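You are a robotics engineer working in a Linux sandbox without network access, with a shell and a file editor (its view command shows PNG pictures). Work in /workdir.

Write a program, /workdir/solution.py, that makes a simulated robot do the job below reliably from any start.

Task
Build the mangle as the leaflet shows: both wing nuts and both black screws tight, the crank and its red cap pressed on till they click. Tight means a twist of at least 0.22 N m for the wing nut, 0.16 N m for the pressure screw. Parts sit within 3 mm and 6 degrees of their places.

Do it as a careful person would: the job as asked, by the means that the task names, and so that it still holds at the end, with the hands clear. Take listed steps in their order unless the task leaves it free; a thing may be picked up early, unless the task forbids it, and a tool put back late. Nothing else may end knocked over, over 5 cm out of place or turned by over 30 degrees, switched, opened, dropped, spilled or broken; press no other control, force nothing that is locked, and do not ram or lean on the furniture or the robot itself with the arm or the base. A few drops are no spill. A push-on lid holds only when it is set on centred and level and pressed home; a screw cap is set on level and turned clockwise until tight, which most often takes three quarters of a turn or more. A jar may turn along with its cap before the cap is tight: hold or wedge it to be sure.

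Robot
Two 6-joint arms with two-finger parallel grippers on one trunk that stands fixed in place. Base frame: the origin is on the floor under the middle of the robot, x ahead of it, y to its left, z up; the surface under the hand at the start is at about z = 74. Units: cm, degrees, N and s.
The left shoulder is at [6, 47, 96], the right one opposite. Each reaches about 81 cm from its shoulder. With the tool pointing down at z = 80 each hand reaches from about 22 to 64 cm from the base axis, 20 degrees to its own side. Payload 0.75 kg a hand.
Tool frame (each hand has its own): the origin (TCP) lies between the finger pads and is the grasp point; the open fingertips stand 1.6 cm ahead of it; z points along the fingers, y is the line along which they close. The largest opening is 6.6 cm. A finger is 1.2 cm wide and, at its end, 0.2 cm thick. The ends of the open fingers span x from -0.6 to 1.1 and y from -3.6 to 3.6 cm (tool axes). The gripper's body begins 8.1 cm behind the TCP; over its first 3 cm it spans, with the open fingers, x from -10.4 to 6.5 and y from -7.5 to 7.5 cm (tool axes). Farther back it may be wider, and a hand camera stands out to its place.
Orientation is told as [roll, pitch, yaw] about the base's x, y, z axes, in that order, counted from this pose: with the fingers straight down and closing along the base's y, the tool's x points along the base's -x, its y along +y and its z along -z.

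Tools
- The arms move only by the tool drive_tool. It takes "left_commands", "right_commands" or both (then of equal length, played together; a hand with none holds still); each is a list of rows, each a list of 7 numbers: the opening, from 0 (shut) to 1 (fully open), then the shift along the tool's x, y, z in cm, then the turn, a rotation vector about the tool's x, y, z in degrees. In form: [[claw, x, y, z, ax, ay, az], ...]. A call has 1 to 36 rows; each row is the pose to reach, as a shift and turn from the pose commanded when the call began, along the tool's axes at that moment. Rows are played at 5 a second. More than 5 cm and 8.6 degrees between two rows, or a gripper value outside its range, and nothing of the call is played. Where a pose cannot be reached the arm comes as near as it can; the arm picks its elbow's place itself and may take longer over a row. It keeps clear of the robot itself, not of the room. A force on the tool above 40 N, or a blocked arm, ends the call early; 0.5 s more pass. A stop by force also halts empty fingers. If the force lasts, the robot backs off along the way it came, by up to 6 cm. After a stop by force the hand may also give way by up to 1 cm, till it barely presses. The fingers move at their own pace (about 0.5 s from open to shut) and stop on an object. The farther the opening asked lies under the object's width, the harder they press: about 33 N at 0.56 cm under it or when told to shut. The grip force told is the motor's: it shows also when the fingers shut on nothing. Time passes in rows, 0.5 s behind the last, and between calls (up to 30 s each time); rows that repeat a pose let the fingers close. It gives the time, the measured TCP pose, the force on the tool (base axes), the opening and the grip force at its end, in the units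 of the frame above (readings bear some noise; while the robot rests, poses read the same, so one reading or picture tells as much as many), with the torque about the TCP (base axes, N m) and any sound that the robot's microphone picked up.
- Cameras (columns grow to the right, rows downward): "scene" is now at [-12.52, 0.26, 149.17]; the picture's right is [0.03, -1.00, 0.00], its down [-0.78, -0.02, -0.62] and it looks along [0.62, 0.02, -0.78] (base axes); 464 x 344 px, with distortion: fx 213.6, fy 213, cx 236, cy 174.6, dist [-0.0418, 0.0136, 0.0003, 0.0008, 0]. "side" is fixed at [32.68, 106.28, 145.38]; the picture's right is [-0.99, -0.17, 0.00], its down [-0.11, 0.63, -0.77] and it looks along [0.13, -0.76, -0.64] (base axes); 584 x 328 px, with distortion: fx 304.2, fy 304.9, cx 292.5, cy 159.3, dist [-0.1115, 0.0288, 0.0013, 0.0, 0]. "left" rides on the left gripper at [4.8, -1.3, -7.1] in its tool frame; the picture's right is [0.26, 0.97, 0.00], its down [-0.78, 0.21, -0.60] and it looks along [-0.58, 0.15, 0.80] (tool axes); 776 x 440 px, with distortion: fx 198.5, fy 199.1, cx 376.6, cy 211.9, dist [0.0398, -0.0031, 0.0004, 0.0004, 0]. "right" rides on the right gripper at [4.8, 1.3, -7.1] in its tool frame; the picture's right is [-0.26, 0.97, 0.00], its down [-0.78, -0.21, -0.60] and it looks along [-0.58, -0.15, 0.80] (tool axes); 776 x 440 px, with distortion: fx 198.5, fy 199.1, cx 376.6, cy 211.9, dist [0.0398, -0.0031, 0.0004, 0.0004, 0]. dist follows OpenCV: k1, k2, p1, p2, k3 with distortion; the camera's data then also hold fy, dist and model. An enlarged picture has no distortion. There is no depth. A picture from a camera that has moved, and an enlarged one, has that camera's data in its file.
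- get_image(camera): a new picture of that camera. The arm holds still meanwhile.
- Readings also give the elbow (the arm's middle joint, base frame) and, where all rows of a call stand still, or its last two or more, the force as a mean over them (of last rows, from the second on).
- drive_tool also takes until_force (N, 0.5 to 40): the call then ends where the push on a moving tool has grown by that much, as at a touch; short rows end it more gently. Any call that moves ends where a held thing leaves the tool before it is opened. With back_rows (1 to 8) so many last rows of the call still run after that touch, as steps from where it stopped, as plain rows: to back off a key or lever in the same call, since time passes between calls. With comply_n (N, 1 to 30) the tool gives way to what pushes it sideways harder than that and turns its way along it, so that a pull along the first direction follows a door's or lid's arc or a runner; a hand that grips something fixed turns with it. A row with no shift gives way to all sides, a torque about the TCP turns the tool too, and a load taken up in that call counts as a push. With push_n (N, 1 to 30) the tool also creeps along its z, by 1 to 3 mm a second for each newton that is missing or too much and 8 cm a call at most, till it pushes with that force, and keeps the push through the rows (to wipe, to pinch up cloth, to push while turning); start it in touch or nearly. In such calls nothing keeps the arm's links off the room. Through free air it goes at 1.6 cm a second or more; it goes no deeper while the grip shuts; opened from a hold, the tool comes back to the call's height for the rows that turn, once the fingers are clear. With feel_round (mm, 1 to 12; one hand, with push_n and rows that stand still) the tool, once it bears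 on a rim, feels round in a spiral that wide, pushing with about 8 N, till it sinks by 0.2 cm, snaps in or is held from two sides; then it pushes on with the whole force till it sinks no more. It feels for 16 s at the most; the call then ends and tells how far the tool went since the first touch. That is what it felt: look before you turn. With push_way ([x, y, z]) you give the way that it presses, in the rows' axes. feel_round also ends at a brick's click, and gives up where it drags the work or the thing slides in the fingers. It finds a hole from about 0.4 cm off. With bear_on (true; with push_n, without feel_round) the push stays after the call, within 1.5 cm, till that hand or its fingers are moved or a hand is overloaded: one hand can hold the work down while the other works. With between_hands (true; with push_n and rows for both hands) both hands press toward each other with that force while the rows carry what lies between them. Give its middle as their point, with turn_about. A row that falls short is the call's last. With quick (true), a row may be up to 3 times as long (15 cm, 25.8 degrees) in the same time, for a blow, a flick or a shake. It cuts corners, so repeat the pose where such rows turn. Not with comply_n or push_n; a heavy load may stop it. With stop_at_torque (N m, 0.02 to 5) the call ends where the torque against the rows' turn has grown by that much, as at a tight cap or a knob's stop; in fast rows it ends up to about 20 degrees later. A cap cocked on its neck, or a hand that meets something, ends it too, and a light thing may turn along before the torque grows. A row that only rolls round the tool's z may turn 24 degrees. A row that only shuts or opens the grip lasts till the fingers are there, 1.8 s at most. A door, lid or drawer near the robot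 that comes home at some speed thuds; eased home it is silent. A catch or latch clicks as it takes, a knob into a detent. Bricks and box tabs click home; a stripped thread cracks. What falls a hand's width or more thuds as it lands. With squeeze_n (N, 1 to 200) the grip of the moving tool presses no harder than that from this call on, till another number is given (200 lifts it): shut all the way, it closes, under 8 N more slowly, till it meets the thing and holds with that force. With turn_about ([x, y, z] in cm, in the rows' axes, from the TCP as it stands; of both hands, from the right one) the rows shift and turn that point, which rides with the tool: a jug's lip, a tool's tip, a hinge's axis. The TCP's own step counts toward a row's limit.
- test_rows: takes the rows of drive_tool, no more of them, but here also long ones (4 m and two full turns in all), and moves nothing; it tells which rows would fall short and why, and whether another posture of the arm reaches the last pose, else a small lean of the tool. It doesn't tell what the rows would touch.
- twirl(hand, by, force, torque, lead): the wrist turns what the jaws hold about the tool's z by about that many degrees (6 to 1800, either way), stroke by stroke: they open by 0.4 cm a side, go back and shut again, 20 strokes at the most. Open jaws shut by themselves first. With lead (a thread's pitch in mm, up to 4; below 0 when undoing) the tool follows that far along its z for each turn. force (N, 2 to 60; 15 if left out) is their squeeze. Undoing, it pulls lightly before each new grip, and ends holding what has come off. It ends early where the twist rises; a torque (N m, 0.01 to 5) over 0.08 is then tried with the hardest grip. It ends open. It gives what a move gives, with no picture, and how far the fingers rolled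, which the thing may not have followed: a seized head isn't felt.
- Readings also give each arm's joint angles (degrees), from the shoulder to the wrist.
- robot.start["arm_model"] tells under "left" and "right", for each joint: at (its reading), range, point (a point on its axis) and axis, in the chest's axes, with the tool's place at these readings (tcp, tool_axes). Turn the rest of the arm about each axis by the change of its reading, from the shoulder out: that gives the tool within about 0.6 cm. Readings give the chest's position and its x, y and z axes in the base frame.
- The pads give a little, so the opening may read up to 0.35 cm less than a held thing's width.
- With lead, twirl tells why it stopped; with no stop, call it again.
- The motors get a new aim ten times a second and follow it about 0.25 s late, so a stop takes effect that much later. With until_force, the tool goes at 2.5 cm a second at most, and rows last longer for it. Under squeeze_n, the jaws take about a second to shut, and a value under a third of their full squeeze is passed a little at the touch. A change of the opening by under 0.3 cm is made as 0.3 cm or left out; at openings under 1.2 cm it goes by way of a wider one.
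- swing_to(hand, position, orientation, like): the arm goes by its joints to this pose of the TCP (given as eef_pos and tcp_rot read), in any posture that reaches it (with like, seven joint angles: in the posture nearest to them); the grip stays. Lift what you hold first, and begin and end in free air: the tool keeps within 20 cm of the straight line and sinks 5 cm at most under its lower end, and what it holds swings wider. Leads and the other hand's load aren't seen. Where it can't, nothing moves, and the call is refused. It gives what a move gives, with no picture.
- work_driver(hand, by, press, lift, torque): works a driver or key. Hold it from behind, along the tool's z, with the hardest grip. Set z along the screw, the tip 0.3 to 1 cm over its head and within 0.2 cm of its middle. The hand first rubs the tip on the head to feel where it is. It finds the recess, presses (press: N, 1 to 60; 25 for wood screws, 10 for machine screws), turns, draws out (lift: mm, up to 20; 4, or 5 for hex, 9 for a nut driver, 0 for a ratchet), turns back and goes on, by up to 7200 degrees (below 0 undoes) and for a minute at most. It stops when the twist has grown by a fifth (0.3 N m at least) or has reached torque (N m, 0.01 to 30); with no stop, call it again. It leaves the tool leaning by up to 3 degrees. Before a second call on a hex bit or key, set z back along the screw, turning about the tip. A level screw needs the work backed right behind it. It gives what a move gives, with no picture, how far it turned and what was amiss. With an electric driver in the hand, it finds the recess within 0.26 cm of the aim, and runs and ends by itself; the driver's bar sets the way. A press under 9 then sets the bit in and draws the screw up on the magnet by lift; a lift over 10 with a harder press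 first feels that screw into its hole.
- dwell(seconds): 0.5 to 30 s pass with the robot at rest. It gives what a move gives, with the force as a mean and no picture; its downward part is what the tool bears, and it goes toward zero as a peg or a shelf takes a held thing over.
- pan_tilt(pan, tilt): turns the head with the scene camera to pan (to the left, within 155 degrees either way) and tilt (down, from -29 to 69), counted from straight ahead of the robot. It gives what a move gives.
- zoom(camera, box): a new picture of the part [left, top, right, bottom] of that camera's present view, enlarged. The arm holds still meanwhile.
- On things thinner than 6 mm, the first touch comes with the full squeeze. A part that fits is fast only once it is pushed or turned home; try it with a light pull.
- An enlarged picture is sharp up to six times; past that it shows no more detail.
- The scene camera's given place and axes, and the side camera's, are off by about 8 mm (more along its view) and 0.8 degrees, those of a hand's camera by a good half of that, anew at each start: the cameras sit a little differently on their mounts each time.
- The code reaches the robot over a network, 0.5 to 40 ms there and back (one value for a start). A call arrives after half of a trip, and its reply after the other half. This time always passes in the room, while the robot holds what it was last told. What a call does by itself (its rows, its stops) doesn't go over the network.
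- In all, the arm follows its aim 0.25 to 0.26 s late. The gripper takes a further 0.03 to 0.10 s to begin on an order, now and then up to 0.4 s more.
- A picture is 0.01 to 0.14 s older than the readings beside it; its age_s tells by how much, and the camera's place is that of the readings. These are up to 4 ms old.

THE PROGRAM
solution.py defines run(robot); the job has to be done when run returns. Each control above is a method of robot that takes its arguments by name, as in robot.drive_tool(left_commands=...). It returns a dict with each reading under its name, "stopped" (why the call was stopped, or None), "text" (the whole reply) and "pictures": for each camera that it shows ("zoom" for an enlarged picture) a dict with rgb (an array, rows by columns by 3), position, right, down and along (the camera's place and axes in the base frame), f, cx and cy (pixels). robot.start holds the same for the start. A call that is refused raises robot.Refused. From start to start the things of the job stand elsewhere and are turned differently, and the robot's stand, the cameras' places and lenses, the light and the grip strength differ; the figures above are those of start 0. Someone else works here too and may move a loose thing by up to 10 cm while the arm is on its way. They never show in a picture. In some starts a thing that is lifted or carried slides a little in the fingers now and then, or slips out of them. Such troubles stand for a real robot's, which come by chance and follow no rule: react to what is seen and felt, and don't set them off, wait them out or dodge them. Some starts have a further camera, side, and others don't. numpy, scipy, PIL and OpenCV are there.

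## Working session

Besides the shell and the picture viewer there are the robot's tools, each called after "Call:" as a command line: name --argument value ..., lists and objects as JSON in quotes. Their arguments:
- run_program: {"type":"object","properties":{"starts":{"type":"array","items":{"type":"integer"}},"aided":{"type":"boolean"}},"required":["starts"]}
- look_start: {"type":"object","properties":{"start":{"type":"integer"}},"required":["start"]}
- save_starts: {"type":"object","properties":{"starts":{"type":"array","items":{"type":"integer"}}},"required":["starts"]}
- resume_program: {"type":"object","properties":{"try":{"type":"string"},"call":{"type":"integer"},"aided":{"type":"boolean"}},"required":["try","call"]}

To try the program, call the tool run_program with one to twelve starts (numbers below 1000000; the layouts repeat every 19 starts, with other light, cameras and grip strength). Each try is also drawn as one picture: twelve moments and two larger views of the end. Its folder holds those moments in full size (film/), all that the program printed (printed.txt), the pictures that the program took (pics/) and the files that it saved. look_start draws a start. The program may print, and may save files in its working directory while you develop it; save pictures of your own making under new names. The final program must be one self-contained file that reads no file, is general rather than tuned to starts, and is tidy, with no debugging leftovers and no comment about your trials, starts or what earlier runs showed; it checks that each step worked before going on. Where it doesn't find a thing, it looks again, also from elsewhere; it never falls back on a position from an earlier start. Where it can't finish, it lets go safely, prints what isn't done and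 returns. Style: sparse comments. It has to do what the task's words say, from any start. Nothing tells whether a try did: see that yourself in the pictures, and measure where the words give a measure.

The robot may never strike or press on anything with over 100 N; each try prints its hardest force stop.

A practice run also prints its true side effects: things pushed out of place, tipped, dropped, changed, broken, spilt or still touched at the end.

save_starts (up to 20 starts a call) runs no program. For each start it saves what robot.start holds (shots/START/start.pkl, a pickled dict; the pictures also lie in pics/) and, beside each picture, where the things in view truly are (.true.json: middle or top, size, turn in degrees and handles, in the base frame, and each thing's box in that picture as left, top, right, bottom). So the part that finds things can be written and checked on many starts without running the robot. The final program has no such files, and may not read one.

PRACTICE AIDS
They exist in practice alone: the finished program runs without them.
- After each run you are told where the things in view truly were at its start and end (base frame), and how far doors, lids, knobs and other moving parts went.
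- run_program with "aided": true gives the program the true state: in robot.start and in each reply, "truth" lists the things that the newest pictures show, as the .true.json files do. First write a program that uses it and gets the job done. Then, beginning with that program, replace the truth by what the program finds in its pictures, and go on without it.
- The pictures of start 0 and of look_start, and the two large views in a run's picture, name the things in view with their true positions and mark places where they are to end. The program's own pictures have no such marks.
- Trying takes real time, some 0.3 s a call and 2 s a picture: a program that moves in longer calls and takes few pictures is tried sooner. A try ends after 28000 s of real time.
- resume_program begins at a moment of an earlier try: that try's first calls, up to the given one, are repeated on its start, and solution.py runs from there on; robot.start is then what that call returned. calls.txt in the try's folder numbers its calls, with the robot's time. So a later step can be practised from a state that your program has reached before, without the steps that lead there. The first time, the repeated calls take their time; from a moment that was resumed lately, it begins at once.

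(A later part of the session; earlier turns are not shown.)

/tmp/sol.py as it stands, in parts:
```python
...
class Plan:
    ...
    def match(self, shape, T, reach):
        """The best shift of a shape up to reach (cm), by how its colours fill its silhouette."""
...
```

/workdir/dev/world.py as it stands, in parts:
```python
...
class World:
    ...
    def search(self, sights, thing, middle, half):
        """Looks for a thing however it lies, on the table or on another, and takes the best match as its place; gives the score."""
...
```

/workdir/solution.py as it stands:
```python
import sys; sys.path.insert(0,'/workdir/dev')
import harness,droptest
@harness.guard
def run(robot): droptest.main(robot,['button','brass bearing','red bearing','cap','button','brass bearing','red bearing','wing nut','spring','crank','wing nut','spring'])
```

Call:
run_program --starts '[1,2]' --aided true

```text
start 1: the program ran to its end; ended at 829 s after 546 calls; force stops 0; side effects: mg cup0 on the floor; picture: runs/071_start1/film.png
truly, at the start (base frame, cm): mangle frame middle [51.3, 21.1, 83.8], turned -93.0 degrees; drip pan middle [65.6, -12.3, 75.0], turned -124.0 degrees; drive roller middle [45.9, 40.3, 76.8], turned -84.0 degrees; pressure roller middle [43.6, 47.7, 76.8], turned -84.0 degrees; top bar middle [34.0, 16.7, 75.3], turned -85.0 degrees; brass bearing middle [33.5, 1.3, 75.1], turned -85.0 degrees; sliding bearing middle [40.9, -0.4, 75.7], turned -86.0 degrees; coil spring middle [51.8, -9.8, 75.4], turned -121.0 degrees; spring button middle [35.8, -12.4, 74.7], turned -83.0 degrees; feed board middle [50.3, 57.5, 74.5], turned 0.0 degrees; brass bearing middle [29.9, -7.1, 75.1], turned -91.0 degrees; sliding bearing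 middle [40.0, -4.5, 75.7], turned -90.0 degrees; coil spring middle [36.3, -18.1, 75.4], turned -85.0 degrees; spring button middle [34.9, -5.6, 74.7], turned -84.0 degrees; feed board middle [45.7, 69.2, 74.5], turned -20.0 degrees; wing nut middle [47.4, 1.4, 75.0], turned -27.0 degrees
truly, at the end (base frame, cm): mangle frame middle [51.3, 21.1, 83.8], turned -93.0 degrees; drip pan middle [65.6, -12.3, 75.0], turned -124.0 degrees; drive roller middle [45.9, 40.3, 76.8], turned -84.0 degrees; pressure roller middle [43.6, 47.7, 76.8], turned -84.0 degrees; top bar middle [34.0, 16.7, 75.3], turned -85.0 degrees; brass bearing middle [32.4, -0.8, 75.1], turned -87.0 degrees; sliding bearing middle [29.2, 12.2, 75.7], turned -1.0 degrees; coil spring middle [60.9, 48.7, 75.4], turned 102.0 degrees; spring button middle [37.8, -15.1, 0.7], turned -19.0 degrees; feed board middle [50.3, 57.5, 74.5], turned 0.0 degrees; brass bearing middle [29.2, -9.6, 75.1], turned -94.0 degrees; sliding bearing middle [32.0, 60.0, 75.7], turned -30.0 degrees; coil spring middle [38.2, 0.0, 75.4], turned 144.0 degrees; spring button middle [32.4, 33.3, 74.7], turned -41.0 degrees; feed board middle [45.7, 69.2, 74.5], turned -20.0 degrees; wing nut middle [48.0, 1.5, 75.0], turned -38.0 degrees
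"/workdir/dev/hands.py", line 589, in regain
    raise Trouble(f'lost the {thing.name}')
world.Trouble: lost the button

y", line 396, in plan_shift
    raise Trouble(f'no way to move the {thing.name}')
world.Trouble: no way to move the cap

ambda e:e[0]); state['arm']=arm
              ~~~^^^^^^^^^^^^^^^^^^^^^^^^^
ValueError: max() iterable argument is empty

real 675

start 2: the program ran to its end; ended at 1003 s after 658 calls; force stops 2, the hardest at 40 N; side effects: mg cup1 on the floor; picture: runs/071_start2/film.png
truly, at the start (base frame, cm): mangle frame middle [54.2, 19.7, 83.8], turned -95.0 degrees; drip pan middle [58.3, -17.4, 75.0], turned -108.0 degrees; drive roller middle [51.4, 39.5, 76.8], turned -87.0 degrees; pressure roller middle [49.5, 47.0, 76.8], turned -87.0 degrees; top bar middle [34.8, 21.9, 75.3], turned -94.0 degrees; brass bearing middle [33.0, 2.3, 75.1], turned -70.0 degrees; sliding bearing middle [40.5, 4.4, 75.7], turned -73.0 degrees; coil spring middle [46.2, -8.6, 75.4], turned -117.0 degrees; spring button middle [35.5, -10.3, 74.7], turned -107.0 degrees; feed board middle [50.1, 56.7, 74.5], turned 3.0 degrees; brass bearing middle [33.7, -4.3, 75.1], turned -116.0 degrees; sliding bearing middle [40.4, -3.9, 75.7], turned -87.0 degrees; coil spring middle [29.9, -16.8, 75.4], turned -74.0 degrees; spring button middle [30.9, -11.5, 74.7], turned -112.0 degrees; feed board middle [54.0, 67.3, 74.5], turned -12.0 degrees; wing nut middle [48.6, 2.3, 75.0], turned -22.0 degrees
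truly, at the end (base frame, cm): mangle frame middle [54.2, 19.7, 83.8], turned -95.0 degrees; drip pan middle [58.3, -17.4, 75.0], turned -108.0 degrees; drive roller middle [51.4, 39.5, 76.8], turned -87.0 degrees; pressure roller middle [49.5, 47.0, 76.8], turned -87.0 degrees; top bar middle [34.8, 21.9, 75.3], turned -94.0 degrees; brass bearing middle [32.2, 4.1, 75.1], turned 119.0 degrees; sliding bearing middle [42.0, 6.1, 75.7], turned -82.0 degrees; coil spring middle [47.0, -8.3, 75.4], turned -118.0 degrees; spring button middle [29.1, 19.2, 74.7], turned -156.0 degrees; feed board middle [50.1, 56.7, 74.5], turned 3.0 degrees; brass bearing middle [30.7, -3.6, 75.1], turned 89.0 degrees; sliding bearing middle [34.7, -12.5, 75.7], turned -157.0 degrees; coil spring middle [31.6, -16.9, 75.4], turned -99.0 degrees; spring button middle [-38.3, -58.5, 1.1], turned -107.0 degrees; feed board middle [54.0, 67.3, 74.5], turned -12.0 degrees; wing nut middle [49.5, 6.3, 74.8], turned 28.0 degrees
"/workdir/dev/hands.py", line 589, in regain
    raise Trouble(f'lost the {thing.name}')
world.Trouble: lost the button

kdir/dev/hands.py", line 589, in regain
    raise Trouble(f'lost the {thing.name}')
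world.Trouble: lost the red bearing

ambda e:e[0]); state['arm']=arm
              ~~~^^^^^^^^^^^^^^^^^^^^^^^^^
ValueError: max() iterable argument is empty

line 514, in persist
    raise Trouble(f'could not {what} the {thing.name}')
world.Trouble: could not move the wing nut

real 855
```

```bash
cd /workdir/dev; cat > dl.py <<'E'
import sys,glob,re
for d in sorted(glob.glob(f'/workdir/runs/{sys.argv[1]}*')):
    print('==',d); out=''; last=None
    for l in open(d+'/log.txt'):
        m=re.match(r'\[(\d+) (\d+)s\] +(.*)',l); x=re.sub(r' +',' ',m[3] if m else l).strip()
        if x.startswith('DROP'): out+=f'\n{m[1]} '+x.split(' from')[0][5:]+':'
        elif x.startswith('search') and '<' in x and 'perch' not in x:
            k=x.split('<')[0]
            if k!=last: out+=' S'+re.search(r'\d\.\d\d',x)[0]+' '+re.sub(r' ','',re.search(r'\[\(.*\)\]|\[\]',x)[0])[:34]+re.search('<\d+>',x)[0]
            last=k
        elif x.startswith('search perch'): out+=' perch'
        elif x.startswith('search'): out+=' w'+re.search(r'\d\.\d\d',x)[0]
        elif x.startswith('TRUE'):
            e=re.search(r'est \[(.*?)\] tilt (\d+) \| (.*)',x); p=[float(a) for a in e[1].split()]; t=re.search(r'(.*) \[(.*)\] tilt (\d+)',e[3])
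            dist=sum((a-float(b))**2 for a,b in zip(p,t[2].split(',')))**.5 if t else 99
            out+=f' T{e[2]}/'+(t[3] if dist<1.6 else '?')
        elif x.startswith('shift'): out+='\n     '+re.sub(r'shift .* by (.)\w+ to \[.*\] \S+',r'\1',x)
        elif x.startswith('take'): out+=' o'+re.search(r'opening (\S+)',x)[1]
        elif x.startswith('spot') and '<' in x and max(map(float,re.findall(r'\d\.\d\d',x)))<0.45: out+=' '+x
        elif 'left the' in x: out+=' {SLIP}'
        elif x.startswith(('note','back off','recover')) and 'DROP' not in out[-30:] and not out.endswith(':'): out+=' |'+x[:22]
        elif 'Trouble:' in x or 'Error' in x: out+=' !!'+x
        elif x.startswith('=== saved d'): out+=' ='+x.split()[2]
    print(out)
E
python dl.py 071 2>/dev/null
```

```text
== /workdir/runs/071_start1
 o0.99 spot button 0.00 edges 0.00 <9> |recover button near [  w0.00 w0.83 S0.81 [(204,1.0,0.0),(204,1.0,0.0),(187,<10> o2.21
61 button: w0.00 w0.00 w0.00 w0.00 !!world.Trouble: lost the button o3.76
100 brass bearing: w0.57 S0.76 [(265,1.0,0.0),(264,1.0,0.0),(129,<14> T0/0 =d1 o3.8
121 red bearing: w0.72 S0.78 [(312,-0.0,1.2),(310,-0.0,1.2),(40<17> perch T90/90 =d2
     l lean 24 tilt 90 to 90 span 3.4 3.4 o3.4 |recover red bearing ne w0.74 S0.78 [(326,-0.0,1.2),(324,0.0,1.2),(55,<21>
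     l lean 0 tilt 90 to 90 span 3.8 3.8 o3.8 S0.75 [(117,-0.0,1.2),(8,1.0,0.0),(7,-0.<25> T90/90
     l lean 45 tilt 90 to 0 span 3.8 3.8 o3.73 S0.77 [(314,1.0,0.0),(314,1.0,0.0),(53,-<28> T0/0 o2.08
196 cap: w0.81 S0.81 [(133,-1.0,1.5),(97,1.0,0.0),(54,-<31> T180/? =d3 !!world.Trouble: no way to move the cap o2.08
216 button: w0.70 S0.79 [(147,0.68,0.3),(147,0.68,0.3),(54<33> T47/47 =d4
     l lean 12 tilt 47 to 0 span 2.2 2.2 o2.08 S0.78 [(172,1.0,0.0),(170,1.0,0.0),(136,<37> T0/0 o3.76
256 brass bearing: w0.59 S0.72 [(269,1.0,0.0),(265,1.0,0.0),(116,<40> T0/0 =d5 o2.28
275 red bearing: w0.71 S0.77 [(385,-0.78,2.9),(383,-0.78,2.9),(<43> T141/141 =d6
     l lean 12 tilt 141 to 90 span 2.4 2.4 o2.38 S0.73 [(277,-0.0,1.9),(276,0.0,1.9),(32,<47> T90/90
     l lean 45 tilt 90 to 0 span 2.4 2.4 o2.28 S0.77 [(345,1.0,0.0),(343,1.0,0.0),(34,-<51> T0/0 o1.42
334 wing nut: w0.60 S0.50 [(56,1.0,0.0),(56,1.0,0.0),(23,-1.<54> T0/0 =d7 o1.88
355 spring: w0.56 S0.44 [(16,0.0,1.0),(16,-0.0,1.0),(11,1.<57> T90/90 =d8
     l lean 48 tilt 90 to 0 span 1.9 1.9 o1.85 S0.76 [(98,1.0,0.0),(97,1.0,0.0),(39,0.0<61> T0/0 o2.31
402 crank: w0.79 S0.81 [(368,0.0,1.2),(196,0.0,1.2),(10,0<64> T90/? =d9
     r lean 0 tilt 90 to 90 span 2.3 2.3 o1.98 S0.80 [(375,0.0,1.2),(199,0.0,1.2),(9,1.<68> T90/?
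     r lean 0 tilt 90 to 90 span 2.3 2.3 o1.98 S0.79 [(373,0.0,1.2),(198,-0.0,1.2),(8,0<72> T90/?
     r lean 0 tilt 90 to 90 span 2.3 2.3 o1.98 S0.83 [(391,0.0,1.2),(203,0.0,1.2),(13,-<76> T90/?
     r lean 0 tilt 90 to 90 span 2.3 2.3 o1.98 S0.81 [(385,-0.0,1.2),(200,0.0,1.2),(17,<80> T90/?
     r lean 0 tilt 90 to 90 span 2.3 2.3 o1.98 S0.84 [(383,0.0,1.2),(187,0.0,1.2),(40,1<84> T90/? !!ValueError: max() iterable argument is empty o1.88
518 spring: w0.53 S0.46 [(15,0.0,1.0),(14,0.0,1.0),(8,1.0,<87> T90/90 =d11
     r lean 45 tilt 90 to 0 span 1.9 1.9 o1.95 S0.71 [(75,1.0,0.0),(75,1.0,0.0),(32,-0.<91> T0/180
== /workdir/runs/071_start2
 o2.08
41 button: w0.00 w0.00 w0.00 w0.00 !!world.Trouble: lost the button o3.76
77 brass bearing: w0.52 S0.64 [(145,-1.0,2.2),(142,-1.0,2.2),(64<10> perch T180/180 =d1
     r lean 12 tilt 180 to 180 span 3.0 4.2 o2.71 |recover brass bearing  w0.56 S0.77 [(242,-1.0,2.2),(240,-1.0,2.2),(13<14>
     l lean 45 tilt 180 to 90 span 3.8 3.8 o3.76 S0.77 [(251,-0.0,1.2),(248,-0.0,1.2),(26<18> T90/90
     r lean 45 tilt 90 to 0 span 3.8 3.8 o3.76 S0.76 [(303,1.0,0.0),(301,1.0,0.0),(159,<22> T0/0 o3.72
159 red bearing: w0.64 S0.77 [(345,-0.78,2.9),(344,-0.78,2.9),(<25> perch T141/141 =d2
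     r lean 12 tilt 141 to 141 span 4.3 4.3 o2.9
     r lean 12 tilt 141 to 141 span 4.3 4.3 spot red bearing 0.15 edges 0.03 <29> |recover red bearing ne w0.44 S0.00 []<30> w0.33 S0.00 []<32> w0.34 S0.00 []<34> w0.37 S0.00 []<36> !!world.Trouble: lost the red bearing !!ValueError: max() iterable argument is empty o3.58 spot button 0.44 edges 0.43 <39> |note Bump() |back off |note Bump() |back off o1.78
257 button: w0.53 S0.64 [(87,0.68,0.3),(83,0.68,0.3),(31,0<42> T47/47 =d4
     r lean 0 tilt 47 to 0 span 2.2 2.2 o2.13 S0.81 [(208,1.0,0.0),(207,1.0,0.0),(143,<46> T0/0 o2.29
299 brass bearing: w0.70 S0.77 [(267,0.0,1.2),(265,-0.0,1.2),(29,<49> T90/90 =d5
     r lean 45 tilt 90 to 0 span 3.8 3.8 o3.69 S0.67 [(253,1.0,0.0),(250,1.0,0.0),(130,<53> T0/0 o2.42
341 red bearing: w0.75 S0.81 [(468,1.0,0.0),(466,1.0,0.0),(46,-<56> T0/0 =d6 o1.44
363 wing nut: w0.52 S0.61 [(53,0.0,0.8),(50,0.0,0.8),(22,-0.<59> T90/90 =d7
     l lean 45 tilt 90 to 90 span 2.1 2.5 o1.25
     l lean 45 tilt 90 to 90 span 2.1 2.5
     r lean 45 tilt 90 to 90 span 2.2 3.1 spot wing nut 0.37 edges 0.43 <63> o1.45
     r lean 45 tilt 90 to 90 span 2.2 3.1
     r lean 45 tilt 90 to 90 span 2.0 2.0 o1.37
     r lean 45 tilt 90 to 90 span 2.0 2.0
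     r lean 45 tilt 90 to 90 span 2.1 2.5 o1.39
     r lean 45 tilt 90 to 90 span 2.1 2.5 !!world.Trouble: could not move the wing nut o1.91
432 spring: w0.74 S0.69 [(60,1.0,0.0),(60,1.0,0.0),(44,0.0<71> T0/0 =d8 o2.31
451 crank: w0.72 S0.78 [(329,-0.0,1.2),(198,0.0,1.2),(29,<74> T90/? =d9
     r lean 0 tilt 90 to 90 span 2.3 2.3 o1.98 S0.78 [(300,-0.0,1.2),(191,0.0,1.2),(7,0<78> T90/?
     r lean 0 tilt 90 to 90 span 2.3 2.3 o1.98 S0.79 [(337,-0.0,1.2),(196,-0.0,1.2),(7,<82> T90/?
     r lean 45 tilt 90 to 0 span 2.3 2.3 o1.96 S0.78 [(375,1.0,0.0),(373,1.0,0.0),(20,-<86> T0/? o1.41
527 wing nut: w0.47 S0.47 [(30,-0.0,0.8),(26,0.0,0.8),(19,0.<89> T90/? =d10
     r lean 35 tilt 90 to 90 span 2.0 2.0 o1.85 |recover wing nut near  w0.46 S0.51 [(40,-0.0,0.8),(36,0.0,0.8),(14,-0<92>
     r lean 24 tilt 90 to 49 span 2.4 3.1 o1.55
     r lean 12 tilt 90 to 49 span 2.2 3.1
     l lean 0 tilt 90 to 90 span 2.0 2.0 o1.78 S0.65 [(95,0.0,0.8),(94,-0.0,0.8),(61,0.<98> T90/?
     r lean 45 tilt 90 to 0 span 2.6 3.3 o1.58
     r lean 45 tilt 90 to 0 span 2.6 3.3 o1.74
     r lean 45 tilt 90 to 0 span 2.6 3.3
     r lean 45 tilt 90 to 0 span 2.6 3.3 o1.48
     r lean 45 tilt 90 to 0 span 2.6 3.3 spot wing nut 0.20 edges 0.06 <104> |recover wing nut near  w0.56 S0.56 [(56,1.0,0.0),(47,1.0,0.0),(24,0.6<105>
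     l lean 24 tilt 0 to 0 span 1.7 1.7 o1.41 T0/? o2.29
650 spring: w0.67 S0.68 [(72,1.0,0.0),(72,1.0,0.0),(51,0.0<110> T0/0 =d11
```

```bash
cd /workdir/dev; wc -l *.py | tail -80 | grep -v ' t[0-9]*.py'; cat build.py; cat drive.py
```

```text
    43 an.py
   342 arm.py
    12 build.py
    13 cage.py
    24 dl.py
    26 drive.py
    43 droptest.py
     4 ed.py
    87 ex.py
    12 exp.py
   163 geo.py
   589 hands.py
   106 harness.py
   632 job.py
   307 job_old.py
    18 manual.py
    17 mosaic.py
     9 off.py
    73 pfit.py
    12 plot.py
    27 rests.py
   194 shapes.py
    18 sheet.py
     5 show.py
    17 slips.py
    13 tows.py
    21 truth.py
   433 vis.py
   239 walk.py
   342 world.py
  4610 total
# joins the modules into one self-contained file
import re,sys
out=[]
for m in 'geo vis shapes world arm hands walk job'.split():
    lines=[l for l in open(m+'.py').read().split('\n') if not l.rstrip().endswith('#DBG') and not re.match(r'from (geo|vis|shapes|world|arm|hands|walk) import \*',l)]
    out.append('\n'.join(lines).strip('\n'))
text='"""Builds the mangle: finds the parts in the pictures, and fits them in the order of the leaflet."""\n'+'\n\n\n'.join(out)+'\n'
text=text.replace('import time\n','')
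text=re.sub(r'\n{4,}','\n\n\n',text)
text=re.sub(r'\n\n\n(    (def |@))',r'\n\n\1',text)
open(sys.argv[1] if len(sys.argv)>1 else '/workdir/solution.py','w').write(text)
print(len(text.split('\n')),'lines')
# usage: drive.py [RUN STATE] -> writes a development solution.py; prints the call to resume at
import sys,re,glob
STEPS='survey prepare put_pan walk_frame put_brass put_rollers put_red put_springs put_buttons put_bar put_nuts put_screws put_boards put_crank put_cap right_springs'.split()
state=None; steps=STEPS
a=sys.argv[1:]
P=([float(x[1:]) for x in a if x[0]=='%']+[0])[0]; a=[x for x in a if x[0]!='%']
until=[x[1:] for x in a if x[0]==':']; a=[x for x in a if x[0]!=':']
if a:
    d=glob.glob(f'/workdir/runs/{a[0]}*')[0]; state=f'{d}/state_{a[1]}.pkl'; steps=STEPS[STEPS.index(a[1])+1:]
    print(d.split('/')[-1],re.search(f'saved {a[1]} at call (\\d+)',open(d+'/log.txt').read())[1])
if until: steps=steps[:steps.index(until[0])+1]
open('/workdir/solution.py','w').write(f'''import sys; sys.path.insert(0,'/workdir/dev')
from job import *
import harness
@harness.guard
def run(robot):
    J=harness.begin(robot,Job,{state!r})
    harness.drops(robot,{P})
    try:
        for step in {steps!r}:
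            getattr(J,step)(); J.save(step)
    except Exception:
        harness.failed(); J.withdraw()
    else:
        if step=='right_springs': J.withdraw()
''')
```

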